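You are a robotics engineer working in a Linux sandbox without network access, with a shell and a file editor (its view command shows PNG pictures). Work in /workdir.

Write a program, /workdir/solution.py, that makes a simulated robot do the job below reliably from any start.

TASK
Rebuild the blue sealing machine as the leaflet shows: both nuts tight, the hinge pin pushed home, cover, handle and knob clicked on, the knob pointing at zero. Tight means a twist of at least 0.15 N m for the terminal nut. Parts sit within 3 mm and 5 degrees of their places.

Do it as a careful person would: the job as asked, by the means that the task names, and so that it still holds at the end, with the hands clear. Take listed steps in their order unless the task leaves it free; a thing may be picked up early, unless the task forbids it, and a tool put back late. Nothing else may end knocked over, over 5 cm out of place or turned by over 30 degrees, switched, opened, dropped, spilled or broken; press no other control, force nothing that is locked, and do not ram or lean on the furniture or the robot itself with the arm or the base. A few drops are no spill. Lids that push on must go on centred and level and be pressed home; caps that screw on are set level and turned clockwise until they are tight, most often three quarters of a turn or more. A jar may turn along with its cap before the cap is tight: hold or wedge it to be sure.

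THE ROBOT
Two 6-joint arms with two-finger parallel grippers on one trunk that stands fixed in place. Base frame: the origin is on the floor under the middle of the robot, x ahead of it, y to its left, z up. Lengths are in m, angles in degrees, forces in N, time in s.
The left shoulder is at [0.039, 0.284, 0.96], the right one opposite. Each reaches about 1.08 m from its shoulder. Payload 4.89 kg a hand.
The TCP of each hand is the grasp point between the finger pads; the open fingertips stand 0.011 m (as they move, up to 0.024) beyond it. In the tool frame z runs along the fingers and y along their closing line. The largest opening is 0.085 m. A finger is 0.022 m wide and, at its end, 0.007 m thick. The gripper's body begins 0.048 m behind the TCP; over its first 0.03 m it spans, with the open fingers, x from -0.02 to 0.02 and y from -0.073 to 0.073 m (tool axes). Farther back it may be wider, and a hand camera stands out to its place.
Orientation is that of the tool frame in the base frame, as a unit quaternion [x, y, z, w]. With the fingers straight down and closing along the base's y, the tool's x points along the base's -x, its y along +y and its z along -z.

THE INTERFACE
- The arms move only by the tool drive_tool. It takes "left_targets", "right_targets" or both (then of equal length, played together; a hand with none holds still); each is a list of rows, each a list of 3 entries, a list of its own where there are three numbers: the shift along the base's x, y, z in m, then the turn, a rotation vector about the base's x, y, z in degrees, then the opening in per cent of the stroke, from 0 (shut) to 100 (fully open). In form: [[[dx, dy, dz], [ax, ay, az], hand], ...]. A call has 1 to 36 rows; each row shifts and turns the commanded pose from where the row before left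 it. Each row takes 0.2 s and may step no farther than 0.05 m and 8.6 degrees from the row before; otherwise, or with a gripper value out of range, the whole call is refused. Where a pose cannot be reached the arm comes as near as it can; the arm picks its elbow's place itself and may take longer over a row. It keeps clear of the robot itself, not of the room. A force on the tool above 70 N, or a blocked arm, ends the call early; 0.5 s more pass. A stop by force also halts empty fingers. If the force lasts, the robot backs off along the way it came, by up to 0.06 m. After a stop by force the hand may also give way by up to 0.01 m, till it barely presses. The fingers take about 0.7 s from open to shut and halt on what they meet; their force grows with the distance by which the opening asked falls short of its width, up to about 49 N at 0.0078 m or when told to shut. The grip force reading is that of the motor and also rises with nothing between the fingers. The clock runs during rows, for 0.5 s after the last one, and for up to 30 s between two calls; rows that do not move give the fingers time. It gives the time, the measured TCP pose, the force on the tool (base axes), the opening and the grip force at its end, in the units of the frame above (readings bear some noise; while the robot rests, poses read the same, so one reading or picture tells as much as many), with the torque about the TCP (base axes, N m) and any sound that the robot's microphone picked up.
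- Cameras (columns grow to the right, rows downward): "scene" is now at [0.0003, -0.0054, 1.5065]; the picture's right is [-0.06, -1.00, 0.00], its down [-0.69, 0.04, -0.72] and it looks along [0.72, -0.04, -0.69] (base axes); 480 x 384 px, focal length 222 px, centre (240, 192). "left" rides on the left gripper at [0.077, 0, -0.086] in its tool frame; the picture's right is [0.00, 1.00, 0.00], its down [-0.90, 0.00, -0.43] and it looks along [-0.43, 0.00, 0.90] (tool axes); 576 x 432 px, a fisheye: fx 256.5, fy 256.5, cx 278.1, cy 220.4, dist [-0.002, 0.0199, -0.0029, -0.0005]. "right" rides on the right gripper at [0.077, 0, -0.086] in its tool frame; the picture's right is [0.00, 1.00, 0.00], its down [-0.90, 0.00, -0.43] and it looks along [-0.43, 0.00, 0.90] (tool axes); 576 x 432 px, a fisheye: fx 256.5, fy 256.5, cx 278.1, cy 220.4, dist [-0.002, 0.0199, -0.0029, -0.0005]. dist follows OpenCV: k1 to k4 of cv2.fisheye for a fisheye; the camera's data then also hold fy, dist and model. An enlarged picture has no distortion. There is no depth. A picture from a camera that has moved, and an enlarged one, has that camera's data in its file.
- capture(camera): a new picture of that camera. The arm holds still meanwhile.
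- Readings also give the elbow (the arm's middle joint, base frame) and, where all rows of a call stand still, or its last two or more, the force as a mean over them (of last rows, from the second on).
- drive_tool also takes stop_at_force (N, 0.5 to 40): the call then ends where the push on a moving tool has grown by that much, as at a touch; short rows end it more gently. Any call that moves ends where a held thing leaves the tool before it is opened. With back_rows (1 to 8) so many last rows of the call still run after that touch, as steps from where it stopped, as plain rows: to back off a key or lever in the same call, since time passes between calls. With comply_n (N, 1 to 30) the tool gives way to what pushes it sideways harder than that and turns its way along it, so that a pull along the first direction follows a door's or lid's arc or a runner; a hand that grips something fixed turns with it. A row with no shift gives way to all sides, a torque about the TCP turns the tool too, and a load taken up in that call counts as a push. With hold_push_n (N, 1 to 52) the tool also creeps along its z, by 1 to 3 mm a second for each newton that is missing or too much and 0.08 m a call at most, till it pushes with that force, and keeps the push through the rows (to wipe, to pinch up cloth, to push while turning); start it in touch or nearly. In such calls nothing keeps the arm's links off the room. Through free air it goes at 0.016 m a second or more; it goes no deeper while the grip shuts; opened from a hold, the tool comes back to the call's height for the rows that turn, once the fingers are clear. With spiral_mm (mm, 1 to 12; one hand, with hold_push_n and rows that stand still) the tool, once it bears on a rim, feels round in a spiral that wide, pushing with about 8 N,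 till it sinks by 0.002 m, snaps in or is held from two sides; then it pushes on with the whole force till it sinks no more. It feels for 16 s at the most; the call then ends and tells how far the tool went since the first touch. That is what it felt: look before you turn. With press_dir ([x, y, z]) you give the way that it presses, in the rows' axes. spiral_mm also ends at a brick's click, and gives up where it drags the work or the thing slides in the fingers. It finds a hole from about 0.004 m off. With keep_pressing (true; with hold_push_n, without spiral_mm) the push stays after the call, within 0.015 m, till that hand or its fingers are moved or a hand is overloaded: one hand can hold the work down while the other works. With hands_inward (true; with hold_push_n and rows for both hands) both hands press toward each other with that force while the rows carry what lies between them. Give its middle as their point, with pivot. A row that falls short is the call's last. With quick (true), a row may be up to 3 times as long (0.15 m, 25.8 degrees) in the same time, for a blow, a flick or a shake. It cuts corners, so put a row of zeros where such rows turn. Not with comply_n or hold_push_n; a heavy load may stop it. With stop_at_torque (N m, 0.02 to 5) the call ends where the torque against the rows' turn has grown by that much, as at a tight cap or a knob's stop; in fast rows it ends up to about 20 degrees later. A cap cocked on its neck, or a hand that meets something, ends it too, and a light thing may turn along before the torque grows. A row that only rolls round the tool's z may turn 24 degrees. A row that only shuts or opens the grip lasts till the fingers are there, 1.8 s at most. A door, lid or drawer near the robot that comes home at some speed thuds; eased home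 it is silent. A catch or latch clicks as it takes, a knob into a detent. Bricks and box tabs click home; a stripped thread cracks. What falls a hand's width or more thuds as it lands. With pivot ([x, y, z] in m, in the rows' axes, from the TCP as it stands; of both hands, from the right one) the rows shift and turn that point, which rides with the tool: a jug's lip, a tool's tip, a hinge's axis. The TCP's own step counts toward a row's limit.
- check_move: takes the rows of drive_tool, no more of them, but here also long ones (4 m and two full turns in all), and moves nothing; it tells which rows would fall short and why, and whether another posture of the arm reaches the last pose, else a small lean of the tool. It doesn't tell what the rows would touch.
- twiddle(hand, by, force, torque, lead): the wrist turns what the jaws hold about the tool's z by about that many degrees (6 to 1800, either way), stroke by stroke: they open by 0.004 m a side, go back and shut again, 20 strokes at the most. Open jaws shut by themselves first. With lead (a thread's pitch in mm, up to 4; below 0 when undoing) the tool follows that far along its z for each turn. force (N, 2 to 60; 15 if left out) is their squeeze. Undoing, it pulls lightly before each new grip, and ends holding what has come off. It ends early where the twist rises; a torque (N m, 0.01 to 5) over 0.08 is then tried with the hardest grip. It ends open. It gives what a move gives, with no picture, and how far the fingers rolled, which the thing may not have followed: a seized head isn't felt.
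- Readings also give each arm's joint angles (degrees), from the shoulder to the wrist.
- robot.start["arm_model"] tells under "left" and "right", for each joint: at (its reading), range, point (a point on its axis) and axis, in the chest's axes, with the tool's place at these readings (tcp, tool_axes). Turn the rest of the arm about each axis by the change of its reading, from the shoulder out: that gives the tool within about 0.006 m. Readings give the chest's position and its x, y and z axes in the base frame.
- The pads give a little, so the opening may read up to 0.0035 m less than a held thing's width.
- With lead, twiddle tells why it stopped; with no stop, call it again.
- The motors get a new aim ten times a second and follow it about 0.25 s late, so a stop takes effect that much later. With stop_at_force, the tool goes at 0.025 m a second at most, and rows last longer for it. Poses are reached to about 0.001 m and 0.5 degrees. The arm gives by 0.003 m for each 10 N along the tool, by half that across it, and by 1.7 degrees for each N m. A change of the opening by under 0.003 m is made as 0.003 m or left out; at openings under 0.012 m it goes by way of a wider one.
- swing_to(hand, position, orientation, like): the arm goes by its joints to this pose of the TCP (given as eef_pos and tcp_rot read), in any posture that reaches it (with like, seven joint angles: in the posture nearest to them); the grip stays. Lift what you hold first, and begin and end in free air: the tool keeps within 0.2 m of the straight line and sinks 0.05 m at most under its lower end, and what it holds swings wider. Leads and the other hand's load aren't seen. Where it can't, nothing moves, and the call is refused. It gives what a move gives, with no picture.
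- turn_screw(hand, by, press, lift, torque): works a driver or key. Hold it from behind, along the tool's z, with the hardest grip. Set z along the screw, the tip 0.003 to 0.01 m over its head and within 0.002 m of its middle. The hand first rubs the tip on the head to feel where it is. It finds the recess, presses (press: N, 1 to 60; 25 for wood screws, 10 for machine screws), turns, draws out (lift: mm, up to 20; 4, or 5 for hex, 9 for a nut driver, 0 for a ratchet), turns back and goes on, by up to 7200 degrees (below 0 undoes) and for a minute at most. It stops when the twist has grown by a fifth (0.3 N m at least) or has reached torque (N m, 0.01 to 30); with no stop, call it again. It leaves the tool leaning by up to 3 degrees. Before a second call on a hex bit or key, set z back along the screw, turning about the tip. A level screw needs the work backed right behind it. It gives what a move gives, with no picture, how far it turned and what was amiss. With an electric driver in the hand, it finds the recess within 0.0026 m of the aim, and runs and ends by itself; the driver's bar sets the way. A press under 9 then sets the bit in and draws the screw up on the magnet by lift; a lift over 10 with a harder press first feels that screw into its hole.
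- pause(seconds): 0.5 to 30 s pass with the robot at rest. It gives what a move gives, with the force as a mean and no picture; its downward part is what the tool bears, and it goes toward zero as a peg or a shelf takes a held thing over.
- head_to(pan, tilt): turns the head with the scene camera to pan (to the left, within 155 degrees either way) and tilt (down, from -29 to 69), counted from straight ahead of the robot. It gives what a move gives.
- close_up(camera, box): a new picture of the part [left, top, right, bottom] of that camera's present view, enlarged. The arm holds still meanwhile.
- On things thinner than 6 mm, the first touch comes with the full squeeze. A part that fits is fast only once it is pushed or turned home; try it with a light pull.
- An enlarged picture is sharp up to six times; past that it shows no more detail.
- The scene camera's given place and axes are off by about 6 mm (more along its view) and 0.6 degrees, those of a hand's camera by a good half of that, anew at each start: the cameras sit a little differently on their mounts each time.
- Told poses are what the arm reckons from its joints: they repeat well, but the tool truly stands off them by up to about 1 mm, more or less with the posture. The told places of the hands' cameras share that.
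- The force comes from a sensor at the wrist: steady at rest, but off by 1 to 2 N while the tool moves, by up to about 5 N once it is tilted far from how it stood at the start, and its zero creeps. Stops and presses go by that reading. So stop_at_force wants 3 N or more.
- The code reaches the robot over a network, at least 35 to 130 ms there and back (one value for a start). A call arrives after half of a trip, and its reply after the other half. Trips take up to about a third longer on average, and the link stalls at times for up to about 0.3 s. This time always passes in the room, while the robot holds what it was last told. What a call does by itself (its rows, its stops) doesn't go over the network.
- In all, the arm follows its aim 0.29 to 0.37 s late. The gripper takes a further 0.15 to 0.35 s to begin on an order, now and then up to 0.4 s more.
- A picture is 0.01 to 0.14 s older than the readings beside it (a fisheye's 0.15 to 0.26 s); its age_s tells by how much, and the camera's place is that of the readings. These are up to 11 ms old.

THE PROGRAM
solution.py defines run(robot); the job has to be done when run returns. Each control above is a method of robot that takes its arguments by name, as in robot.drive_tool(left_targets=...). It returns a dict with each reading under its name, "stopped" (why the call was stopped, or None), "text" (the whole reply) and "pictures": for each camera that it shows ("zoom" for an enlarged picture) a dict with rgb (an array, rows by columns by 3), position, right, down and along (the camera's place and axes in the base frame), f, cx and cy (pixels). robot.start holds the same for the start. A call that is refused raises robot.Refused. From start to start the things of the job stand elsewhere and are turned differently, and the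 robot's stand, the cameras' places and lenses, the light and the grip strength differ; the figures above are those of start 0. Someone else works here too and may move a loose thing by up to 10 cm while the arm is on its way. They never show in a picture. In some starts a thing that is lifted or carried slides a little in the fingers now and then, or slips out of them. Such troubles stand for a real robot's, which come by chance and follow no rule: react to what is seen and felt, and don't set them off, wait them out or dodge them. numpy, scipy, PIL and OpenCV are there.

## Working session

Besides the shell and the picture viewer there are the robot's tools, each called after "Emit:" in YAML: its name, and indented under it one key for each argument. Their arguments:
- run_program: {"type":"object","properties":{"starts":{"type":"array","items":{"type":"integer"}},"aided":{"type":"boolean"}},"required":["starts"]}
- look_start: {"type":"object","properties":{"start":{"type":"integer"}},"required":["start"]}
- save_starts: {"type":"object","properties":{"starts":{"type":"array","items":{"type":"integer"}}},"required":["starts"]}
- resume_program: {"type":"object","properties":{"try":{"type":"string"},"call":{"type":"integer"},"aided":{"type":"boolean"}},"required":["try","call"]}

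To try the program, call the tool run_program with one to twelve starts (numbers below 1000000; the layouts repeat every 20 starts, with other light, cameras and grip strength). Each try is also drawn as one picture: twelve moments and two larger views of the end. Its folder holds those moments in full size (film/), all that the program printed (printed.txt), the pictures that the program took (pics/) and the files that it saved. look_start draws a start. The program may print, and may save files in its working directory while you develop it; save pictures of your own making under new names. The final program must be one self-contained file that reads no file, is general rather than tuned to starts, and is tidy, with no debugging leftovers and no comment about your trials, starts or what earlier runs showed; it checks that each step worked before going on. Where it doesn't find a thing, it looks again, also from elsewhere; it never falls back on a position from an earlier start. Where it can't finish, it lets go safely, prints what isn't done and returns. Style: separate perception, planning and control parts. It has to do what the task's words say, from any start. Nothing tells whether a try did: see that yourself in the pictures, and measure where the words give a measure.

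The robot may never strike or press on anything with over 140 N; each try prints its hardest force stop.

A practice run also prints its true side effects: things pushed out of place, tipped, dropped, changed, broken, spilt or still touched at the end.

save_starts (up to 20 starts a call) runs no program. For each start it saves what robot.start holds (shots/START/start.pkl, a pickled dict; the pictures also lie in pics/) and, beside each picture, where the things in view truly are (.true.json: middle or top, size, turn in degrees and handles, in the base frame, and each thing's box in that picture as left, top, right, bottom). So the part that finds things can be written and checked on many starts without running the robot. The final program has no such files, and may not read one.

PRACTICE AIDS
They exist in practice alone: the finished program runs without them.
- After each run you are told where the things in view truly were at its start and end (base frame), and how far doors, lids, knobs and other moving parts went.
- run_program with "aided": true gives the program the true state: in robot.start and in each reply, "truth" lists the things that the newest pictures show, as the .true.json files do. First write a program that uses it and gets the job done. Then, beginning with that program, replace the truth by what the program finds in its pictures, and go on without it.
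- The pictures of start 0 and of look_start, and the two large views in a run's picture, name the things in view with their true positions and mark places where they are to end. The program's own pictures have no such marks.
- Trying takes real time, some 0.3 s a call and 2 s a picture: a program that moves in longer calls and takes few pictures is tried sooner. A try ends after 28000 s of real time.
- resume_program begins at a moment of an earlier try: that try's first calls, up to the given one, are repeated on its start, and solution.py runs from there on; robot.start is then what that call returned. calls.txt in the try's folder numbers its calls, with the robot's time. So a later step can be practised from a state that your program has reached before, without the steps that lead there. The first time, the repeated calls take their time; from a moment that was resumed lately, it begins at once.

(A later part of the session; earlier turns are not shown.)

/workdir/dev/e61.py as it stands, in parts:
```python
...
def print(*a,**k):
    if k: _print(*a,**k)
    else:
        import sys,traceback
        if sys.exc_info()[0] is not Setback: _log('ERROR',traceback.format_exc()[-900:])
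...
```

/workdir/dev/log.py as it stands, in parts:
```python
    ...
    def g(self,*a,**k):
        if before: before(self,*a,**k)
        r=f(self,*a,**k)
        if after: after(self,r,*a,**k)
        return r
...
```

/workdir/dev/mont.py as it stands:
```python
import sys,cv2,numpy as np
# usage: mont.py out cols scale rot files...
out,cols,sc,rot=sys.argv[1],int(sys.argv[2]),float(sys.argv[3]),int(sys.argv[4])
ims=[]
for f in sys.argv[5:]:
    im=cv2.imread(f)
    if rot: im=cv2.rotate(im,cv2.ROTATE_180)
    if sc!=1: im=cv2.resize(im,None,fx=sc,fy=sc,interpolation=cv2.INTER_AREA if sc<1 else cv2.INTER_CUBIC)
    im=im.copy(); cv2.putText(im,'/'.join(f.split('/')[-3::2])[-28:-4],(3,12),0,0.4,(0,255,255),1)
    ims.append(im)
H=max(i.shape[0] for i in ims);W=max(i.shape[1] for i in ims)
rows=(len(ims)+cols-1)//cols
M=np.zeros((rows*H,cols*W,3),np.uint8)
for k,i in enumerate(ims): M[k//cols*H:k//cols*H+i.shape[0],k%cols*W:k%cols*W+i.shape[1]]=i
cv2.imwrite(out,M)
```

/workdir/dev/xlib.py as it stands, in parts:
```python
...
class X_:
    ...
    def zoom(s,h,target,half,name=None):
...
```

```bash
cd /workdir && awk '/===== bar/,/===== strip/' runs/040_start14/log.txt | sed -n 8,50p | cut -c1-190; ls runs/040_start14/pics | sed -n 30,60p | tr '\n' ' '
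```

```text
 118  197 SETBACK dropped
 118  197   TRUE insulating bar 0.484 0.050 0.737 yaw -34.0 tilt 90 z [0.73, 0.744]
 130  213  examine 0.485 0.051 0.729 -> 0.488 0.056 0.736 146 up -0.0 -1.0 -0.0 sup 1.62
 130  213   TRUE insulating bar 0.484 0.050 0.737 yaw -34.0 tilt 90 z [0.73, 0.744]
 130  213  plan left lean 0 yaw -180 at 0 -7 6 cost 0.0 spare 16 src 0.488 0.056 0.736 146 up -0.0 -1.0 -0.0 STAGE 0.466 0.063 0.740 180 up 0.0 -0.6 0.8
 133  228   shut gap 12.0 force 49
 137  234    f023_held d 0.2 -0.3 1.2 -0.0 0.6 -0.1 sup 0.76 n 73
 137  234    f024_held d -0.2 -0.3 2.8 -0.0 1.7 -0.1 sup 0.82 n 74
 141  238        F 1 0 -1 M -0.17 0.00 0.06 gap 12.0
 142  239        F 1 -0 -2 M -0.19 0.01 0.01 gap 12.0
 143  240        F 1 -0 -2 M -0.13 0.03 0.00 gap 12.0
 144  241        F 1 -0 -1 M -0.07 0.01 0.04 gap 12.0
 145  242        F 1 -0 2 M -0.17 0.09 -0.04 gap 12.0
 146  242        F 1 -0 2 M -0.14 0.07 -0.02 gap 12.0
 147  243        F 0 -0 5 M -0.14 0.09 0.01 gap 12.0
 160  263  examine 0.468 0.056 0.729 -> 0.468 0.050 0.737 2 up 0.0 -1.0 -0.0 sup 1.60
 160  263   TRUE insulating bar 0.466 0.056 0.737 yaw 2.0 tilt 90 z [0.73, 0.744]
 160  263  plan left lean 0 yaw 0 at 0 -7 6 cost 0.0 spare 16 src 0.468 0.050 0.737 2 up 0.0 -1.0 -0.0 STAGE 0.508 0.089 0.740 -90 up 0.0 -0.6 0.8
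 163  278   shut gap 12.0 force 48
 167  286    f026_held d -0.3 0.6 0.2 0.0 -0.4 0.2 sup 0.84 n 70
 167  286    f027_held d -0.4 0.6 0.3 0.0 -0.5 0.2 sup 0.84 n 70
 171  290        F 0 -1 -1 M 0.05 -0.10 -0.06 gap 12.0
 172  291        F 0 1 -1 M -0.07 -0.03 -0.25 gap 12.0
 173  292        F 0 0 -0 M -0.03 -0.02 -0.17 gap 12.0
 174  292        F 0 0 -0 M -0.06 0.00 -0.21 gap 12.0
 175  293        F 0 1 -1 M -0.07 -0.04 -0.25 gap 12.0
 176  294        F 1 1 0 M -0.10 -0.06 -0.27 gap 12.0
 177  295        F 0 -1 2 M -0.14 -0.15 -0.27 gap 12.0
 178  296        F 0 1 5 M -0.10 -0.14 -0.27 gap 12.0
 192  318  examine 0.516 0.090 0.729 -> 0.523 0.090 0.738 91 up 0.0 -1.0 -0.1 sup 1.95
 192  318   TRUE insulating bar 0.515 0.090 0.737 yaw -90.0 tilt 90 z [0.73, 0.744]
 192  318  plan left lean 0 yaw -180 at 0 -7 6 cost 0.0 spare 16 src 0.523 0.090 0.738 91 up 0.0 -1.0 -0.1 STAGE 0.466 0.063 0.740 180 up 0.0 -0.6 0.8
 196  336   shut gap 12.3 force 49
 200  344    f029_held d 0.5 -0.5 0.8 -0.0 -0.0 0.2 sup 0.74 n 74
 200  344    f030_held d -0.4 -0.2 4.0 -0.0 2.1 -0.0 sup 0.69 n 81
 204  348        F 1 0 1 M 0.00 -0.02 0.06 gap 12.3
 205  349        F 1 0 0 M -0.03 -0.03 0.07 gap 12.3
 206  349        F 1 1 1 M -0.04 -0.01 0.06 gap 12.3
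 207  350        F 2 1 1 M 0.00 0.05 -0.03 gap 12.3
 208  351        F 1 1 1 M 0.01 -0.01 0.08 gap 12.3
 209  352        F 1 1 0 M -0.04 -0.05 0.12 gap 12.3
 210  353        F 1 1 0 M -0.05 -0.01 0.06 gap 12.3
 211  354        F 1 1 0 M -0.12 -0.01 0.07 gap 12.3
033_zoom.png 034_zoom.json 034_zoom.png 038_right.json 038_right.png 041_right.json 041_right.png 052_right.json 052_right.png 058_right.json 058_right.png 064_zoom.json 064_zoom.png 068_zoom.json 068_zoom.png 073_right.json 073_right.png 077_right.json 077_right.png 080_right.json 080_right.png 089_right.json 089_right.png 090_zoom.json 090_zoom.png 1025_left.json 1025_left.png 1026_zoom.json 1026_zoom.png 1027_zoom.json 1027_zoom.png 
```

```bash
cd /workdir && ./sm '039_*' bar 420; for p in knob strip 'first nut' 'second nut'; do echo == $p; ./sm '040_*' "$p" 520; done
```

```text
1: plan shut [119 dropped] T(74,14,6 t0) X(74,14 u1.0 s0.86) plan shut T(81,-4,55 t0)
12: plan shut [111 dropped] T(62,-14,7 t90) X(63,-14 u-0.0 s0.96) stage shut [149 no hand can take it where] T(66,4,60 t90) x x x X(84,-21 u1.0 s0.55) plan [186 the fingers did not get hold] plan plan X(90,-19 u1.0 s0.94) [209 no hand can take it where] x X(89,-8 u-0.0 s0.69) [224 no hand can take it where] X(89,-17 u0.0 s0.83) [233 no hand can take it where] [233 the bar could not be fitted] FAILED
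13: plan shut [205 dropped] T(76,21,6 t0) X(76,22 u1.0 s0.96) plan shut T(89,-6,55 t0)
18: plan shut [165 dropped] T(65,26,6 t0) X(65,26 u1.0 s0.78) plan shut T(80,-0,55 t0)
2: plan shut [157 dropped] T(70,9,47 t0) X(73,3 u1.0 s0.83) plan shut [180 the right arm was stopped (stopped] T(73,3,6 t180) X(73,3 u1.0 s0.87) plan X(66,6 u1.0 s0.69) plan shut T(81,-9,55 t180)
3: plan shut [113 the right arm was stopped (stopped] T(67,22,6 t0) X(68,22 u1.0 s0.83) plan shut T(81,-5,55 t0)
6: plan shut [199 dropped] T(38,-3,7 t90) X(38,-4 u1.0 s0.80) plan shut T(67,-4,56 t90)
8: plan shut [318 dropped] T(56,-3,24 t13) X(78,8 u1.0 s0.66) [330 no hand can take it where] x X(92,-3 u1.0 s0.75) [346 no hand can take it where] X(56,-3 u1.0 s0.94) plan shut T(73,1,55 t0)
== knob
14: plan shut [43 dropped] T(91,-29,8 t0) X(92,-29 u1.0 s1.48) plan plan shut T(63,-2,57 t0)
18: plan shut [45 dropped] T(85,-34,8 t0) X(84,-34 u1.0 s1.37) plan plan shut shut T(75,-0,57 t0)
20: plan T(100,-35,8 t0) plan shut [55 dropped] T(96,-34,8 t0) X(96,-34 u1.0 s1.49) plan plan shut T(76,-1,57 t0)
21: plan plan shut [56 dropped] T(81,-36,12 t90) X(80,-37 u-0.0 s1.38) stage shut plan plan shut T(76,-4,57 t0)
22: plan plan shut [48 dropped] T(78,-38,12 t90) X(79,-39 u0.0 s1.73) stage shut x X(71,5 u0.0 s1.06) x x T(70,5,12 t89) stage shut plan plan shut T(76,-9,57 t0)
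23: plan T(80,-42,8 t0) plan shut [54 dropped] T(81,-34,12 t90) X(82,-34 u0.0 s1.61) stage shut X(70,6 u-0.0 s1.55) T(69,6,12 t90) stage shut plan plan shut T(76,-5,57 t0)
26: plan plan shut [46 dropped] T(72,-25,12 t90) x X(70,-16 u0.0 s0.70) X(73,-25 u0.0 s1.51) stage [83 the fingers met something on the] X(72,-26 u0.1 s1.60) stage shut plan plan plan plan plan plan [147 it is not made out from] T(50,1,8 t180) plan plan plan plan plan plan [169 it is not made out from] plan plan plan plan plan plan [187 it is not made out from] plan plan plan plan plan plan [205 it is not made out from] plan plan plan plan plan plan [226 it is not made out from] plan plan plan plan plan plan [248 it is
28: plan shut [44 dropped] T(97,-24,8 t0) X(97,-24 u1.0 s1.59) plan shut T(70,-3,57 t0)
31: plan shut [44 dropped] T(77,-33,8 t0) x X(77,-33 u1.0 s1.28) plan x X(82,-39 u1.0 s1.42) T(82,-39,8 t0) plan plan shut T(86,-6,57 t0)
32: plan shut [43 dropped] T(76,-38,8 t0) X(76,-38 u1.0 s1.79) plan shut T(81,-17,57 t0)
== strip
14: plan shut [395 dropped] T(52,-4,18 t0) T(35,7,8 t0) T(51,-4,8 t0) X(50,5 u-0.0 s0.75) X(52,-4 u1.0 s1.80) plan shut [440 the right arm was stopped (stopped] T(53,-3,13 t164) X(53,-3 u1.0 s1.75) T(53,-3,11 t174) stage shut plan shut T(67,1,63 t180)
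18: plan shut [228 dropped] T(47,-12,-728 t180) T(68,19,8 t0) T(64,2,8 t0) X(60,-18 u0.0 s0.85) X(80,-0 u-0.2 s0.77) [300 it is nowhere in sight] FAILED
20: plan shut [187 dropped] T(64,-4,15 t180) T(72,28,8 t0) T(66,-5,8 t0) X(57,5 u1.0 s0.84) x X(62,-20 u1.0 s0.92) X(64,-4 u1.0 s1.68) plan shut T(80,-1,63 t180)
21: plan shut [212 dropped] T(69,1,15 t180) T(68,17,8 t0) T(68,0,8 t0) X(74,-2 u1.0 s0.84) X(61,-7 u1.0 s0.90) X(68,1 u1.0 s1.35) plan [256 the fingers did not get hold] X(74,-2 u1.0 s0.90) X(61,-6 u1.0 s0.84) X(69,1 u1.0 s1.73) plan shut T(81,-4,63 t180)
22: plan shut [672 dropped] T(72,-9,2 t180) T(75,15,8 t0) T(69,-10,8 t0) X(72,-9 u1.0 s1.64) [692 no hand can take it where] X(72,-9 u1.0 s1.64) [709 no hand can take it where] X(72,-9 u1.0 s1.62) [727 no hand can take it where] X(72,-9 u1.0 s1.63) [744 no hand can take it where] X(72,-9 u1.0 s1.64) [762 no hand can take it where] X(72,-9 u1.0 s1.63) [779 no hand can take it where] X(72,-9 u1.0 s1.63) [797 no hand can take it where] X(72,-9 u1.0 s1.65) [817 no hand can take it where] [817 the strip could not be fitted]
23: plan shut [383 dropped] T(24,-18,-728 t180) T(79,26,8 t0) T(67,-8,8 t0) [437 it is nowhere in sight] FAILED
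26: plan shut [415 dropped] T(54,-15,2 t0) T(44,9,8 t0) T(55,-11,8 t0) X(54,-15 u1.0 s1.60) stage shut plan shut T(67,-4,63 t0)
28: plan shut [451 dropped] T(66,-13,15 t180) T(53,2,8 t0) T(67,-12,8 t0) X(51,-7 u-0.0 s0.85) X(68,-7 u1.0 s0.88) X(65,-2 u0.9 s0.97) X(54,-1 u1.0 s1.03) X(66,-13 u1.0 s1.58) plan shut T(73,1,63 t180)
31: plan shut [499 dropped] T(75,-2,18 t0) T(79,21,8 t0) T(75,-2,8 t0) X(77,13 u1.0 s0.78) X(84,-12 u1.0 s1.11) X(84,4 u1.0 s0.99) X(68,-12 u1.0 s0.90) X(76,-3 u1.0 s1.70) plan plan shut [578 the right arm was stopped (stopped] X(84,4 u1.0 s1.04) X(75,13 u1.0 s0.80) X(68,4 u-0.0 s0.77) X(76,-4 u1.0 s1.70) plan shut T(90,-7,63 t180)
32: plan shut [250 dropped] T(67,-8,15 t180) T(70,9,8 t0) T(68,-8,8 t0) X(72,-5 u1.0 s1.01) x X(60,-1 u1.0 s0.91) X(67,-8 u1.0 s1.67) plan shut T(76,-17,64 t174)
== first nut
14: plan shut [550 dropped] T(40,18,6 t180) T(57,20,6 t0) X(40,18 u-1.0 s1.68) stage shut X(43,4 u0.0 s1.69) T(42,4,12 t90) stage shut plan shut T(60,7,76 t0)
18: plan shut [318 dropped] T(79,12,11 t90) T(77,17,6 t0) x x X(80,13 u0.0 s1.65) [351 no hand can take it where] x x X(79,10 u0.0 s0.91) X(80,13 u0.0 s1.65) [393 no hand can take it where] x x x X(80,13 u0.0 s1.62) [436 no hand can take it where] x x x X(72,14 u-0.2 s0.80) X(80,13 u0.0 s1.69) [480 no hand can take it where] X(75,-0 u1.0 s0.77) x x X(80,13 u0.0 s1.54) [518 no hand can take it where] x x x X(79,12 u-0.0 s0.87) X(80,13 u0.0 s1.60) [564 no hand can take it where] x x x X(80,13 u0.0 s1.58) [602 no hand can
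20: plan shut [294 dropped] T(80,12,6 t0) X(79,10 u-0.0 s1.29) T(80,30,6 t0) stage [308 the fingers did not get hold] X(80,12 u1.0 s1.65) plan shut T(80,7,76 t0)
21: plan shut [338 dropped] T(79,24,6 t0) T(82,16,12 t90) X(82,16 u-0.0 s1.59) stage shut plan shut T(82,4,76 t0)
22: plan shut [833 dropped] T(90,16,6 t0) T(80,12,6 t180) X(80,12 u-1.0 s1.58) stage shut X(66,4 u0.0 s1.68) T(66,4,26 t90) stage shut plan plan shut T(81,-1,76 t0)
23: plan X(82,27 u1.0 s1.20) x x x x x x T(82,27,6 t0) T(66,10,6 t0) plan [514 the fingers met something on the] X(82,27 u1.0 s1.19) x x X(89,26 u0.2 s1.34) [543 no hand can take it where] X(82,27 u1.0 s1.22) x x x x x x plan [609 the fingers met something on the] X(82,27 u1.0 s1.20) x x x x x x plan [674 the fingers met something on the] X(82,27 u1.0 s1.20) x x x x x x plan [745 the fingers met something on the] X(82,27 u1.0 s1.17) x x X(89,27 u0.2 s1.38) [776 no hand can take it where] X(82,27 u1.0 s1.16) x x x x x p
26: plan T(50,19,6 t0) T(54,9,6 t0) plan shut [529 dropped] T(54,3,6 t180) X(54,3 u-1.0 s1.67) stage shut X(50,2 u0.1 s1.65) T(50,1,27 t81) stage shut plan shut T(61,2,76 t0)
28: plan shut [562 dropped] T(54,15,6 t180) T(57,7,6 t0) X(54,15 u-1.0 s1.66) stage shut X(57,15 u0.0 s1.66) T(57,14,12 t90) stage shut plan shut T(67,6,76 t0)
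31: plan shut [679 dropped] T(88,15,6 t0) T(79,4,6 t0) X(79,4 u1.0 s1.75) plan shut T(92,2,76 t0)
32: plan shut [346 dropped] T(80,7,6 t0) X(79,6 u1.0 s1.76) plan shut T(76,-25,76 t0) T(80,14,6 t0)
== second nut
14: plan shut [655 dropped] T(60,7,76 t0) T(68,8,9 t33) x X(52,13 u0.2 s0.87) X(60,7 u1.0 s1.53) plan shut T(73,-4,76 t0)
18: plan shut [665 dropped] T(80,12,12 t90) T(82,16,6 t180) X(82,16 u-1.0 s1.71) stage shut X(63,23 u0.0 s1.73) T(62,22,12 t90) stage shut plan shut T(81,-8,76 t0)
20: plan shut [366 dropped] T(89,29,6 t180) T(80,7,76 t0) X(89,29 u-1.0 s1.68) stage shut X(69,13 u0.0 s1.70) T(69,13,12 t90) stage shut plan shut T(81,-9,76 t0)
21: plan shut [408 dropped] T(70,18,12 t90) T(82,4,76 t0) X(70,19 u0.0 s1.63) stage [422 the fingers met something on the] X(70,19 u0.0 s1.64) stage [437 the fingers met something on the] X(70,19 u0.0 s1.64) stage [454 the fingers met something on the] X(70,19 u0.0 s1.65) stage [472 the fingers met something on the] X(70,19 u0.0 s1.61) stage [487 the fingers met something on the] X(70,19 u-0.0 s1.60) stage [501 the fingers met something on the] X(70,19 u0.0 s1.62) stage [517 the fingers met something on the] X(70,19 u0
22: plan shut [945 dropped] T(83,-5,55 t0) T(81,-1,76 t0) X(83,-5 u1.0 s1.57) plan shut T(81,-17,76 t0)
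23: plan shut [1000 dropped] T(82,27,6 t0) T(70,11,47 t0) X(75,-9 u-1.0 s1.47) stage shut X(66,6 u0.0 s1.65) T(66,6,12 t90) stage shut plan shut T(81,-13,76 t0)
26: plan shut [630 dropped] T(73,-9,76 t0) T(61,2,76 t0) X(73,-9 u1.0 s1.56) [644 it turns out to lie in]
28: plan shut [665 dropped] T(67,6,76 t0) T(57,14,6 t180) X(57,14 u-1.0 s1.63) stage shut X(56,9 u0.0 s1.67) T(56,8,12 t90) stage shut plan shut T(80,-4,76 t0)
31: plan shut [737 dropped] T(89,15,46 t0) T(92,2,76 t0) X(86,18 u-1.0 s1.70) stage shut X(78,13 u0.0 s1.66) T(77,12,12 t90) stage shut plan shut T(89,-15,76 t0)
32: plan T(76,-25,76 t0) T(80,9,6 t0) plan shut [410 dropped] T(79,9,53 t16) X(76,13 u-1.0 s1.67) stage shut X(67,5 u1.0 s1.74) T(67,5,6 t0) plan shut T(76,-8,76 t0)
```

```bash
cd /workdir && for p in arm pin handle; do echo == $p; ./sm '040_*' "$p" 520; done; awk '/===== pin/,/===== handle/' runs/040_start20/log.txt | sed -n 18,82p | cut -c1-130 | awk 'NR<16 || NR%3==0 || NR>56'
```

```text
== arm
14: plan shut [1186 dropped] T(68,-26,13 t90) T(53,26,7 t0) X(70,-27 u-0.0 s1.74) stage shut [1203 the right arm has no free] T(68,-27,52 t90) stage shut [1222 the right arm has no free] T(68,-26,52 t90) stage shut [1241 the right arm has no free] T(68,-26,53 t90) stage shut [1258 the right arm has no free] stage shut [1277 the right arm has no free] stage shut [1296 the right arm has no free] stage shut [1315 the right arm has no free] T(68,-27,53 t90) stage shut [1334 the right arm has no free] [1349 the arm could no
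18: plan shut [882 dropped] T(72,-22,21 t0) T(83,28,7 t0) X(72,-22 u1.0 s1.80) plan shut T(80,-3,86 t0)
20: plan shut [957 dropped] T(71,-31,21 t0) T(89,22,7 t0) X(71,-31 u1.0 s1.82) plan shut T(81,-4,88 t0)
21: plan shut [898 dropped] T(74,-34,21 t0) T(98,23,7 t0) X(74,-34 u1.0 s1.67) plan shut T(81,-7,88 t0)
22: plan shut [1121 dropped] T(68,-35,21 t0) T(97,23,7 t0) X(68,-35 u1.0 s1.83) plan shut T(81,-12,86 t0)
23: plan shut [1187 dropped] T(72,-31,21 t0) T(86,26,7 t0) X(72,-31 u1.0 s1.84) plan shut T(81,-8,86 t0)
26: plan shut [809 dropped] T(68,-29,15 t180) T(56,24,7 t0) X(68,-29 u-1.0 s1.59) [820 no hand can take it where] X(68,-29 u-1.0 s1.60) [829 no hand can take it where] X(68,-29 u-1.0 s1.58) [838 no hand can take it where] X(68,-29 u-1.0 s1.60) [847 no hand can take it where] X(68,-29 u-1.0 s1.58) [856 no hand can take it where] X(68,-29 u-1.0 s1.59) [865 no hand can take it where] X(68,-29 u-1.0 s1.60) [875 no hand can take it where] X(68,-29 u-1.0 s1.60) [884 no hand can take it where] [884 the arm could not be fitted
28: plan shut [1028 dropped] T(88,-28,13 t90) T(61,26,7 t0) X(90,-26 u-0.0 s1.68) [1040 no hand can take it where] X(90,-26 u-0.0 s1.68) [1049 no hand can take it where] X(90,-26 u-0.0 s1.67) [1058 no hand can take it where] X(90,-26 u-0.0 s1.67) [1067 no hand can take it where] X(90,-26 u-0.0 s1.68) [1076 no hand can take it where] X(90,-26 u-0.0 s1.67) [1085 no hand can take it where] X(90,-26 u-0.0 s1.68) [1094 no hand can take it where] X(90,-26 u-0.0 s1.67) [1104 no hand can take it where] [1104 the arm could not 
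31: plan shut [1309 dropped] T(78,-27,21 t0) T(95,13,7 t0) X(78,-27 u1.0 s1.84) plan shut T(90,-9,88 t0)
32: plan shut [776 dropped] T(66,-35,21 t0) T(77,21,7 t0) X(68,-36 u1.0 s1.83) plan shut [797 the right arm was stopped (stopped] X(68,-36 u1.0 s1.84) plan shut T(76,-14,86 t0)
== pin
18: plan shut [962 dropped] T(69,-15,6 t166) T(78,-24,13 t0) X(74,-15 u1.0 s1.41) plan shut [1002 it is not made out between] T(71,-15,91 t168) plan X(66,-16 u1.0 s1.48) T(66,-16,6 t169) plan shut T(81,-14,92 t171)
20: plan shut [1024 dropped] T(75,-24,20 t29) T(78,-26,13 t0) x x X(75,-24 u1.0 s1.53) plan shut [1131 the machine is not made out] T(77,-15,93 t16) [1133 the right arm was stopped (stopped] T(66,13,103 t46) x x x x [1212 it is nowhere in sight] T(64,30,92 t46) FAILED
21: plan shut [963 dropped] T(83,-22,6 t17) T(82,-28,13 t0) X(83,-21 u1.0 s1.07) x x x x [1015 no hand can take it where] x X(78,-22 u1.0 s1.05) X(83,-21 u1.0 s1.24) X(82,-21 u0.9 s0.77) X(76,-20 u1.0 s0.73) x [1071 no hand can take it where] X(81,-20 u1.0 s0.96) x X(83,-22 u1.0 s1.18) x x x plan [1139 the fingers met something on the] X(78,-22 u1.0 s0.83) X(83,-22 u1.0 s1.19) X(83,-22 u1.0 s1.23) x x x plan [1202 the fingers met something on the] X(83,-22 u1.0 s1.28) [1220 no hand can take it where] X(78,-22 u1.0 s0.9
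22: plan shut [1191 dropped] T(76,-33,6 t112) T(80,-35,13 t0) X(76,-33 u1.0 s1.61) plan shut shut T(81,-23,92 t108)
23: plan shut [1271 dropped] T(72,-28,8 t166) T(79,-26,13 t0) X(72,-28 u1.0 s1.43) plan shut shut T(82,-19,92 t169)
31: plan shut [1375 dropped] T(86,-35,6 t171) T(86,-30,13 t0) X(86,-35 u1.0 s1.33) plan shut [1458 the machine is not made out] T(83,-20,93 t172) [1459 the right arm was stopped (stopped] T(82,-20,91 t167) X(81,-20 u0.8 s1.06) X(80,-20 u0.9 s0.71) X(81,-21 u0.9 s1.02) X(77,-19 u1.0 s1.18) X(83,-52 u0.8 s0.91) T(82,-20,90 t167) plan shut [1520 the right arm was stopped (stopped] T(84,-24,71 t92) x x X(85,-25 u0.9 s1.06) x plan x X(84,-25 u1.0 s0.79) [1593 the right arm fell short] [1594 the right arm was stopped (stoppe
32: plan shut [862 dropped] T(77,-36,6 t155) T(84,-35,13 t0) X(77,-36 u1.0 s1.52) plan shut T(77,-3,92 t169)
== handle
18: plan shut [1118 dropped] T(81,28,7 t0) X(81,28 u1.0 s1.70) plan shut T(79,6,108 t0)
20: plan X(91,36 u1.0 s1.04) T(15,-44,-723 t0) plan [1248 the left arm fell short] plan [1249 the left arm was stopped (stopped] plan X(66,37 u-0.0 s0.84) x X(87,34 u0.0 s0.85) [1316 it is nowhere in sight] FAILED
21: plan shut [1375 dropped] T(94,23,7 t0) X(94,23 u1.0 s1.86) plan shut T(82,2,110 t1)
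22: plan shut [1334 dropped] T(83,8,7 t180) X(83,8 u-1.0 s1.71) stage shut stage shut plan X(66,3 u1.0 s1.82) T(66,3,23 t2) plan shut T(81,-3,108 t0)
23: plan shut [1397 dropped] T(84,23,7 t0) X(84,23 u1.0 s1.76) plan shut T(81,1,108 t0)
31: plan [1676 the right arm was stopped (stopped] T(95,13,7 t0) plan shut [1692 dropped] T(94,15,7 t0) X(94,15 u1.0 s1.82) plan shut [1718 the machine is not made out] T(92,-1,125 t0) plan shut [1746 the machine is not made out] T(92,-1,124 t2) plan shut [1774 the machine is not made out] T(92,-1,123 t4) plan shut [1801 the machine is not made out] T(92,-1,127 t0) plan shut [1825 the left arm was stopped (stopped] T(93,15,48 t0) X(92,4 u-1.0 s1.06) x X(91,3 u0.1 s0.91) X(92,5 u0.8 s1.25) [1869 no hand can take it wher
32: plan shut [975 dropped] T(76,21,7 t0) X(76,21 u1.0 s1.81) plan shut T(76,-23,109 t0)
1066 1687    f127_loose d 1.3 3.8 -1.3 0.0 0.0 -0.4 sup 0.65 n 42
1069 1689    f128_loose d 1.2 0.4 -0.2 0.0 0.0 -1.9 sup 0.87 n 36
1070 1691    ! drive_tool stopped: stopped in row 1 (right hand): the force on the tool changed by as much as was asked; the comma
1072 1694   shut gap 16.0 force 40
1078 1700    f129_held d 0.0 -0.2 3.0 0.0 -2.1 -0.1 sup 0.54 n 319
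1078 1700    f130_held d -3.8 -0.1 -1.8 0.0 -7.5 -0.3 sup 0.64 n 309
1078 1700    f131_held d -4.2 -0.0 -1.5 0.0 -11.5 -0.4 sup 0.77 n 319
1078 1700    f132_machine d 0.0 -0.6 -0.5 0.0 -0.1 0.1 sup 0.73 n 151
1083 1704    f133_held d 0.4 0.1 -0.2 -0.0 0.2 0.2 sup 0.80 n 267
1083 1704    f134_held d 0.4 0.1 -0.2 -0.0 0.2 0.2 sup 0.76 n 287
1083 1704    f135_machine d -0.1 0.3 -0.1 -0.0 0.0 -0.1 sup 0.89 n 70
1088 1712   aligned 0.09 0.33 0.11 0.10 0.25 0.05
1090 1714       0.7 -46.5 -0.1 0.1 0.2 0.1 F 0 0 0 M -0.05 -0.25 0.01 gap 15.7
1091 1715       -0.2 -45.2 0.1 0.1 0.3 -0.0 F -1 -0 0 M -0.03 -0.24 -0.01 gap 15.7
1092 1716       -0.1 -44.0 0.4 0.1 0.3 -0.0 F -3 -2 2 M -0.05 -0.24 -0.06 gap 15.7
1095 1719       0.3 -39.9 1.0 -0.4 0.2 0.1 F -8 -1 2 M -0.02 -0.23 0.00 gap 15.7
1099 1722       0.2 -36.3 1.3 -0.4 0.2 -0.1 F -7 -1 2 M -0.10 -0.14 -0.03 gap 15.7
1103 1725    f137_machine d 0.7 0.5 0.4 -0.0 -0.0 0.3 sup 0.62 n 44
1106 1728       -0.7 -27.6 1.1 -0.4 0.2 -0.3 F -7 -1 1 M -0.07 -0.19 0.00 gap 15.7
1110 1731    f138_machine d -0.8 0.1 0.1 -0.0 -0.0 0.0 sup 0.76 n 41
1113 1734       0.7 -19.4 0.8 -0.4 0.3 -0.4 F -9 -1 1 M -0.02 -0.22 0.01 gap 15.7
1117 1737       -0.5 -16.2 1.8 -0.5 0.1 -0.3 F -7 -3 -1 M -0.10 -0.20 0.00 gap 15.7
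1120 1740       0.0 -9.6 2.2 -0.4 0.1 -0.3 F -8 -3 -0 M -0.06 -0.18 0.00 gap 15.7
1123 1742       -1.1 -22.2 1.1 -0.4 0.2 -3.9 F -4 -2 -1 M -0.07 -0.16 0.01 gap 15.7
1126 1745       -1.0 -22.2 1.1 -0.2 0.2 -4.0 F 0 0 -2 M -0.04 -0.23 0.03 gap 15.7
1131 1747    f144_held d 1.3 -0.4 -1.7 0.0 13.8 0.3 sup 0.53 n 275
1131 1747 SETBACK the machine is not made out under the hand
1133 1757    ! drive_tool stopped: stopped in row 1 (right hand): the force on the tool passed its limit at 77 N (the readings are
1133 1757   TRUE pin rest 0.778 -0.258 0.743 yaw -110.0 tilt 0 z [0.73, 0.757]
1152 1782  examine 0.663 0.153 0.731 -> None
1164 1803    ! drive_tool stopped: None heard: thud, thud, thud, thud
1165 1804    ! pause stopped: None heard: thud
1166 1804  examine 0.731 0.247 0.729 -> None
1174 1817  examine 0.738 0.289 0.730 -> None
1184 1835  examine 0.643 0.288 0.730 -> None
1212 1900 SETBACK it is nowhere in sight
1212 1900   TRUE hinge pin 0.636 0.298 0.822 yaw -155.0 tilt 46 z [0.81, 0.834]
```

```bash
cd /workdir; python3 - <<'E'
import glob,re,numpy as np
for d in sorted(glob.glob('/workdir/runs/03[3-9]_*')+glob.glob('/workdir/runs/040_*'),key=lambda d:(int(d.split('start')[1])%20,d)):
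    try: L=open(d+'/log.txt').read()
    except: continue
    if '===== pin' not in L: continue
    L=L.split('===== pin')[1].split('=====')[0]; F=[];M=[]
    for l in L.splitlines():
        m=re.match(r'\s*\d+\s+\d+\s+(\S+) (\S+) (\S+) \S+ \S+ \S+ F (\S+) (\S+) (\S+) M',l)
        if m: F.append((float(m[2]),np.hypot(float(m[4]),float(m[5]))))
        m=re.search(r'_machine d (\S+) (\S+) \S+ \S+ \S+ (\S+) sup (\S+)',l)
        if m and F: M.append(float(m[2])+1.92*float(m[3]))
    if not F: continue
    F=np.array(F); g=lambda a,b:(lambda x:'%.1f/%.0f'%(x.mean(),x.max()) if len(x) else '-')(F[(F[:,0]>a)&(F[:,0]<b),1])
    print(d[14:],g(-43,-35),g(-35,-15),g(-15,-2),'moves',' '.join('%.0f'%m for m in M[:9]))
E
```

```text
040_start20 7.8/10 7.0/10 8.5/9 moves 0 1 0 1 2 13 2 -17
036_start1 4.0/4 4.1/4 4.1/4 moves -0 0 -0 0 -0
036_start2 5.0/5 5.2/6 5.1/5 moves 0 -0 -0 1 -0
040_start22 4.7/6 6.0/7 7.3/9 moves 2 0 1 -0 -0 1 4 0 0
036_start3 5.8/6 5.7/6 5.9/6 moves -1 -0 -0 1 0
040_start23 5.6/6 5.9/6 6.1/6 moves 0 -0 0 -0 -0 3 4 1 0
038_start25 - 2.7/4 3.5/5 moves 0 0 -6 5 0 0 -0 0 -0
036_start6 5.0/5 5.0/6 5.0/6 moves -0 0 0 1 1
036_start7 7.1/13 10.1/14 13.1/18 moves 2 4 13 -1 -0 3 6 1 13
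036_start8 4.7/5 4.4/5 4.8/5 moves -0 0 -0 1 1
040_start31 8.4/9 7.5/10 10.0/10 moves -0 1 2 4 6 4 -6
036_start12 5.3/6 5.6/6 5.6/6 moves 0 -0 -0 3 3 0
040_start32 5.8/6 6.2/7 6.3/7 moves 0 -0 0 -0 -0 1 0
039_start13 3.4/4 3.7/4 3.6/4 moves -0 -0 -0 0 0 0 -0
039_start18 6.2/6 6.0/6 6.2/6 moves -1 0 -0 0 -0 1 -0
040_start18 5.0/5 5.3/6 6.1/6 moves -0 1 -0 -0 -0 0 1 0
```

```bash
cd /workdir && ls -d runs/038*; awk '/===== pin/,/===== handle/' runs/038_start24/log.txt | sed -n 12,30p | cut -c1-130
```

```text
runs/038_start24
runs/038_start25
runs/038_start27
runs/038_start29
runs/038_start30
runs/038_start33
runs/038_start34
runs/038_start35
runs/038_start36
runs/038_start37
runs/038_start38
runs/038_start39
 527  920    f073_machine d -0.5 0.4 -0.1 0.0 -0.0 -0.0 sup 0.70 n 52
 533  926    f074_machine d 0.3 -0.2 0.6 -0.0 -0.1 0.0 sup 0.63 n 64
 539  931    f075_machine d 0.3 -0.2 -0.2 0.0 -0.0 -0.0 sup 0.72 n 77
 546  938    f076_machine d -0.3 0.4 -0.0 0.1 -0.0 -0.1 sup 0.77 n 96
 553  944    f077_machine d 0.3 -0.3 0.3 -0.0 -0.1 0.1 sup 0.82 n 83
 560  951    f078_machine d 0.4 0.7 0.2 -0.0 -0.1 0.3 sup 0.82 n 69
 561  952        F -8 1 2 M -0.04 0.17 0.08 gap 15.6
 562  953        F -1 1 -1 M -0.01 0.06 0.05 gap 15.6
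 568  957    f079_machine d 0.0 -0.1 0.1 0.0 -0.1 0.2 sup 0.75 n 295
 568  957    f080_fitted d -0.3 10.3 -0.2 -0.0 -0.0 -0.1 sup 0.84 n 119
 568  957    f081_fitted d -0.3 10.3 -0.2 -0.0 -0.0 -0.1 sup 0.84 n 119
 568  957   TRUE hinge pin 0.777 -0.228 0.822 yaw -93.0 tilt 9 z [0.813, 0.831]
 568  957   TRUE pin rest 0.754 -0.321 0.743 yaw -89.0 tilt 0 z [0.73, 0.757]
 568  957 ===== handle real 2075 cpu 52
```

```bash
cd /workdir && python3 - <<'E'
import glob,re,numpy as np
for d in sorted(glob.glob('/workdir/runs/038_*')):
    L=open(d+'/log.txt').read().split('===== pin')[1].split('=====')[0].split('aligned',1)[1]; M=[]
    for l in L.splitlines():
        m=re.search(r'_machine d (\S+) (\S+) \S+ \S+ \S+ (\S+) sup (\S+) n (\d+)',l)
        if m: M.append('%.0f(%s/%s)'%(float(m[2])+1.92*float(m[3]),m[4][1:],m[5]))
        m=re.search(r'^\s*\d+\s+\d+\s+F (\S+) (\S+)',l)
        if m: M.append('F%.0f'%np.hypot(float(m[1]),float(m[2])))
    print(d[14:],' '.join(M[:12]))
E
awk '/===== pin/,/===== handle/' runs/040_start20/log.txt | grep _machine | cut -c1-100; awk '/===== pin/,/===== handle/' runs/040_start31/log.txt | grep -B12 -m1 'machine is not made' | cut -c1-100
```

```text
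038_start24 0(.70/52) -0(.63/64) -0(.72/77) 0(.77/96) -0(.82/83) 1(.82/69) F8 F1 0(.75/295)
038_start25 0(.79/42) -0(.71/34) 0(.79/33) -5(.89/27) 5(.81/44) 0(.95/58) 0(.69/38) -6(.60/44) 5(.78/34) 0(.92/58) 0(.82/30) -0(.76/38)
038_start27 -0(.82/59) -0(.68/64) 0(.61/90) -0(.69/97) 0(.83/82) 1(.79/67) F5 F4 F4 F0 1(.74/299)
038_start29 0(.76/105) 0(.78/98) -0(.80/101) -0(.75/94) -0(.83/87) 1(.82/85) F4 F4 F0 -0(.83/400)
038_start30 1(.77/109) -0(.73/106) 0(.74/98) -0(.68/99) 0(.80/92) 1(.76/81) F5 F6 F3 -0(.81/389)
038_start33 1(.65/94) 0(.66/93) -1(.65/99) 0(.60/101) -0(.67/95) 1(.75/78) F6 F3 F3 0(.74/356)
038_start34 -0(.79/73) 0(.69/85) -0(.65/98) 0(.77/92) 0(.76/81) 3(.79/70) F6 F6 F2 0(.79/328)
038_start35 -0(.78/66) 0(.68/62) 0(.61/68) -0(.66/91) -0(.73/90) 0(.73/68) F4 F1 0(.68/313)
038_start36 -0(.74/62) 0(.73/52) 0(.66/71) -0(.68/81) 0(.80/92) 2(.75/70) F7 F4 F1 1(.72/285)
038_start37 -0(.65/92) 0(.65/100) -0(.64/102) -0(.77/101) -0(.67/94) 0(.80/79) F4 F4 F1 -0(.83/374)
038_start38 0(.85/66) 0(.74/63) -0(.72/82) 0(.75/89) 0(.81/84) 1(.80/69) F7 F4 F5 F1 0(.75/314)
038_start39 -1(.80/51) 0(.62/63) 0(.71/53) -0(.73/71) -0(.78/73) 1(.81/69) F7 F3 F5 F1 1(.72/332)
1078 1700    f132_machine d 0.0 -0.6 -0.5 0.0 -0.1 0.1 sup 0.73 n 151
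1083 1704    f135_machine d -0.1 0.3 -0.1 -0.0 0.0 -0.1 sup 0.89 n 70
1097 1720    f136_machine d 0.1 0.1 0.0 -0.0 -0.0 0.1 sup 0.88 n 40
1103 1725    f137_machine d 0.7 0.5 0.4 -0.0 -0.0 0.3 sup 0.62 n 44
1110 1731    f138_machine d -0.8 0.1 0.1 -0.0 -0.0 0.0 sup 0.76 n 41
1116 1736    f139_machine d 1.6 1.0 -0.9 0.0 0.0 -0.0 sup 0.59 n 38
1122 1741    f140_machine d 0.2 1.7 -0.3 -0.0 -0.1 0.3 sup 0.46 n 45
1122 1741    f141_machine d 0.6 5.9 0.9 -0.0 -0.0 3.5 sup 0.75 n 40
1131 1747    f145_machine d -3.4 1.9 -2.8 -0.0 0.1 0.2 sup 0.43 n 112
1131 1747    f146_machine d -1.1 -9.1 -0.0 -0.0 -0.0 -3.9 sup 0.36 n 128
1446 2349       0.3 -14.5 0.5 -0.3 -0.0 -0.9 F -10 -0 0 M -0.17 0.05 0.03 gap 15.6
1448 2350    f190_machine d 1.5 4.8 0.9 -0.0 -0.1 0.4 sup 0.56 n 86
1449 2352       -1.1 -20.1 -0.6 -0.2 0.2 -1.2 F -3 2 -1 M -0.17 0.02 0.08 gap 15.6
1450 2353       -1.1 -20.2 -0.6 -0.1 0.2 -1.2 F -4 2 1 M -0.17 -0.05 0.09 gap 15.6
1451 2354       -1.0 -20.2 -0.6 -0.1 0.2 -1.2 F -4 1 0 M -0.16 -0.06 0.09 gap 15.6
1452 2355       -1.1 -20.1 -0.6 -0.1 0.0 -1.4 F -1 -2 -2 M -0.15 0.04 -0.03 gap 15.6
1453 2356       -1.1 -20.2 -0.6 0.0 0.2 -1.3 F -1 -1 -1 M -0.14 -0.07 0.01 gap 15.6
1458 2358    f191_held d -0.0 0.2 -0.4 -0.0 1.6 -0.1 sup 0.56 n 286
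1458 2358    f192_held d -0.1 0.2 -0.3 -0.0 2.2 -0.2 sup 0.58 n 285
1458 2358    f193_held d -0.9 0.1 1.3 -0.0 7.7 -0.0 sup 0.54 n 280
1458 2358    f194_machine d -3.9 4.1 -1.5 -0.0 -0.1 0.1 sup 0.38 n 235
1458 2358    f195_machine d 14.2 -9.3 -0.9 -0.0 -0.0 1.8 sup 0.35 n 157
1458 2358 SETBACK the machine is not made out under the hand
```

```bash
cd /workdir
python3 - <<'E'
import re,glob,os
out=[]
for s,part,call in ((18,'bar',146),(18,'nut',351),(22,'strip',692),(22,'cover',1055),(21,'pin',1139),(23,'nut',514),(28,'cover',851),(21,'nut',422)):
    d='/workdir/runs/040_start%d/'%s
    L=open(d+'log.txt').read().splitlines()
    ex=[(float(l.split()[-1]),int(l.split()[0])) for l in L if ' examine ' in l and 'None' not in l and call-70<int(l.split()[0])<=call]
    c=max(ex)[1]
    ps=sorted(glob.glob(d+'pics/*zoom.png'),key=lambda p:abs(int(os.path.basename(p).split('_')[0])-c))
    out.append(ps[0])
print(' '.join(out)); os.system('python3 dev/mont.py /tmp/m.png 4 0.55 0 '+' '.join(out))
E
grep -n -A22 "def pinch\|def squeeze" src_ctx5/i_task.py | head -40; grep -n "PINCH" src_ctx5/*.py | head
```

```text
/workdir/runs/040_start18/pics/135_zoom.png /workdir/runs/040_start18/pics/367_zoom.png /workdir/runs/040_start22/pics/680_zoom.png /workdir/runs/040_start22/pics/1075_zoom.png /workdir/runs/040_start21/pics/1109_zoom.png /workdir/runs/040_start23/pics/445_zoom.png /workdir/runs/040_start28/pics/836_zoom.png /workdir/runs/040_start21/pics/419_zoom.png
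499:    def pinch(self, proud):
500-        """Squeeze the head against the far cheek. The hand tilts, so that its far pad stays above the pin's tip."""
501-        rig, width = self.rig, 18.3 + 2 * CHEEK + proud / MM
502-        grip = Grip(width, -10.5, (0,), ((0, 2 * CHEEK - 13.7 - width / 2),))
503-        hold = self.planner.hold_on_seat(self.part, grip)
504-        raise Setback("no pinch yet")
505-
506-
507-FITTERS = {"knob": KnobFitter, "first nut": NutFitter, "second nut": NutFitter, "arm": ArmFitter, "pin": PinFitter}
508-
509-
510-def run(robot):
511-    rig, world = Rig(robot), World()
512-    arms = Arms(rig, Planner(robot.start, world))
513-    scout, to_do = Scout(arms, Gauge(Eyes(rig), world)), list(PARTS)
514-    try:
515-        scout.survey()
516-        while to_do:
517-            FITTERS.get(to_do[0], Fitter)(scout, PARTS[to_do[0]]).install()
518-            to_do.pop(0)
519-    except Setback as setback:
520-        print(f"Gave up, because {setback}. Not done: {', '.join(to_do)}.")
521-    try:
```

View /tmp/m.png

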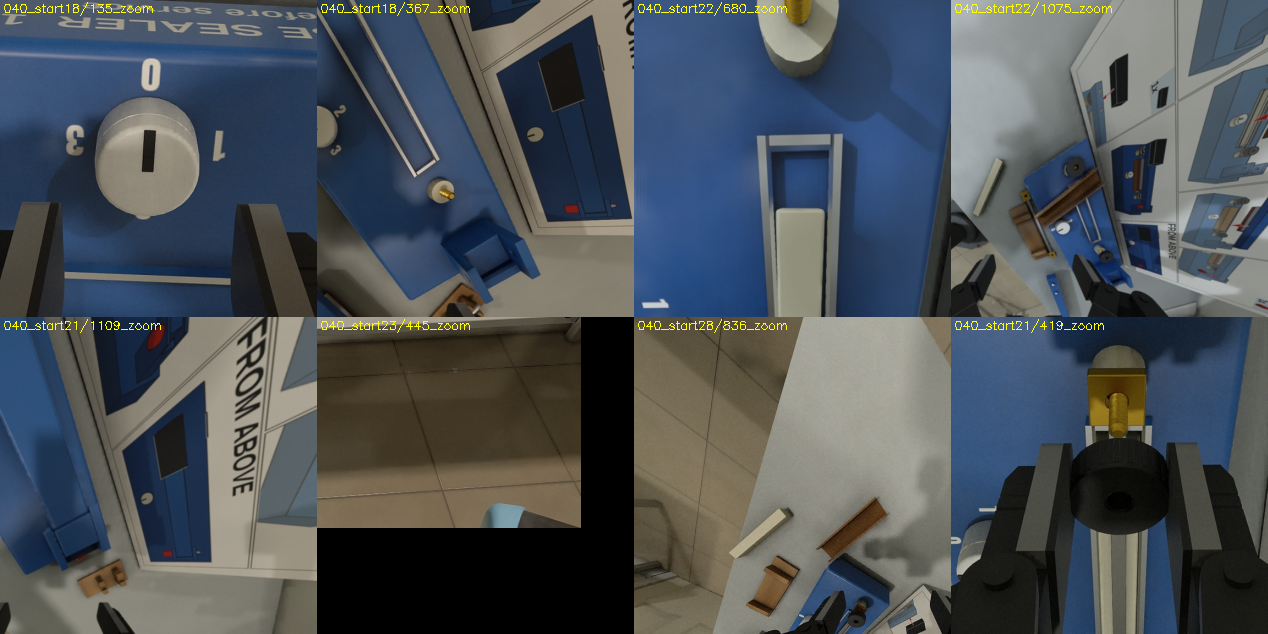

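```bash
cd /workdir && cat > /tmp/pick.py <<'E'
import re,glob,os
def tumb(s,call,run='040'):
    d='/workdir/runs/%s_start%d/'%(run,s)
    L=[l for l in open(d+'log.txt').read().splitlines() if ' examine ' in l]; T=sorted(glob.glob(d+'f*_tumbled.jpg'))
    ex=[(float(l.split()[-1]),k) for k,l in enumerate(L) if 'None' not in l and call-70<int(l.split()[0])<=call]
    return T[max(ex)[1]]
CASES=((18,'bar',146),(18,'nut',351),(22,'strip',692),(22,'cover',1055),(21,'pin',1139),(23,'nut',514),(28,'cover',851),(21,'nut',422))
E
python3 - <<'E'
exec(open('/tmp/pick.py').read())
out=[tumb(s,c) for s,_,c in CASES]; print(' '.join(o[18:] for o in out)); os.system('python3 dev/mont.py /tmp/m.png 2 0.5 0 '+' '.join(out))
E
```

```text
start18/f026_tumbled.jpg start18/f044_tumbled.jpg start22/f124_tumbled.jpg start22/f163_tumbled.jpg start21/f137_tumbled.jpg start23/f051_tumbled.jpg start28/f096_tumbled.jpg start21/f069_tumbled.jpg
```

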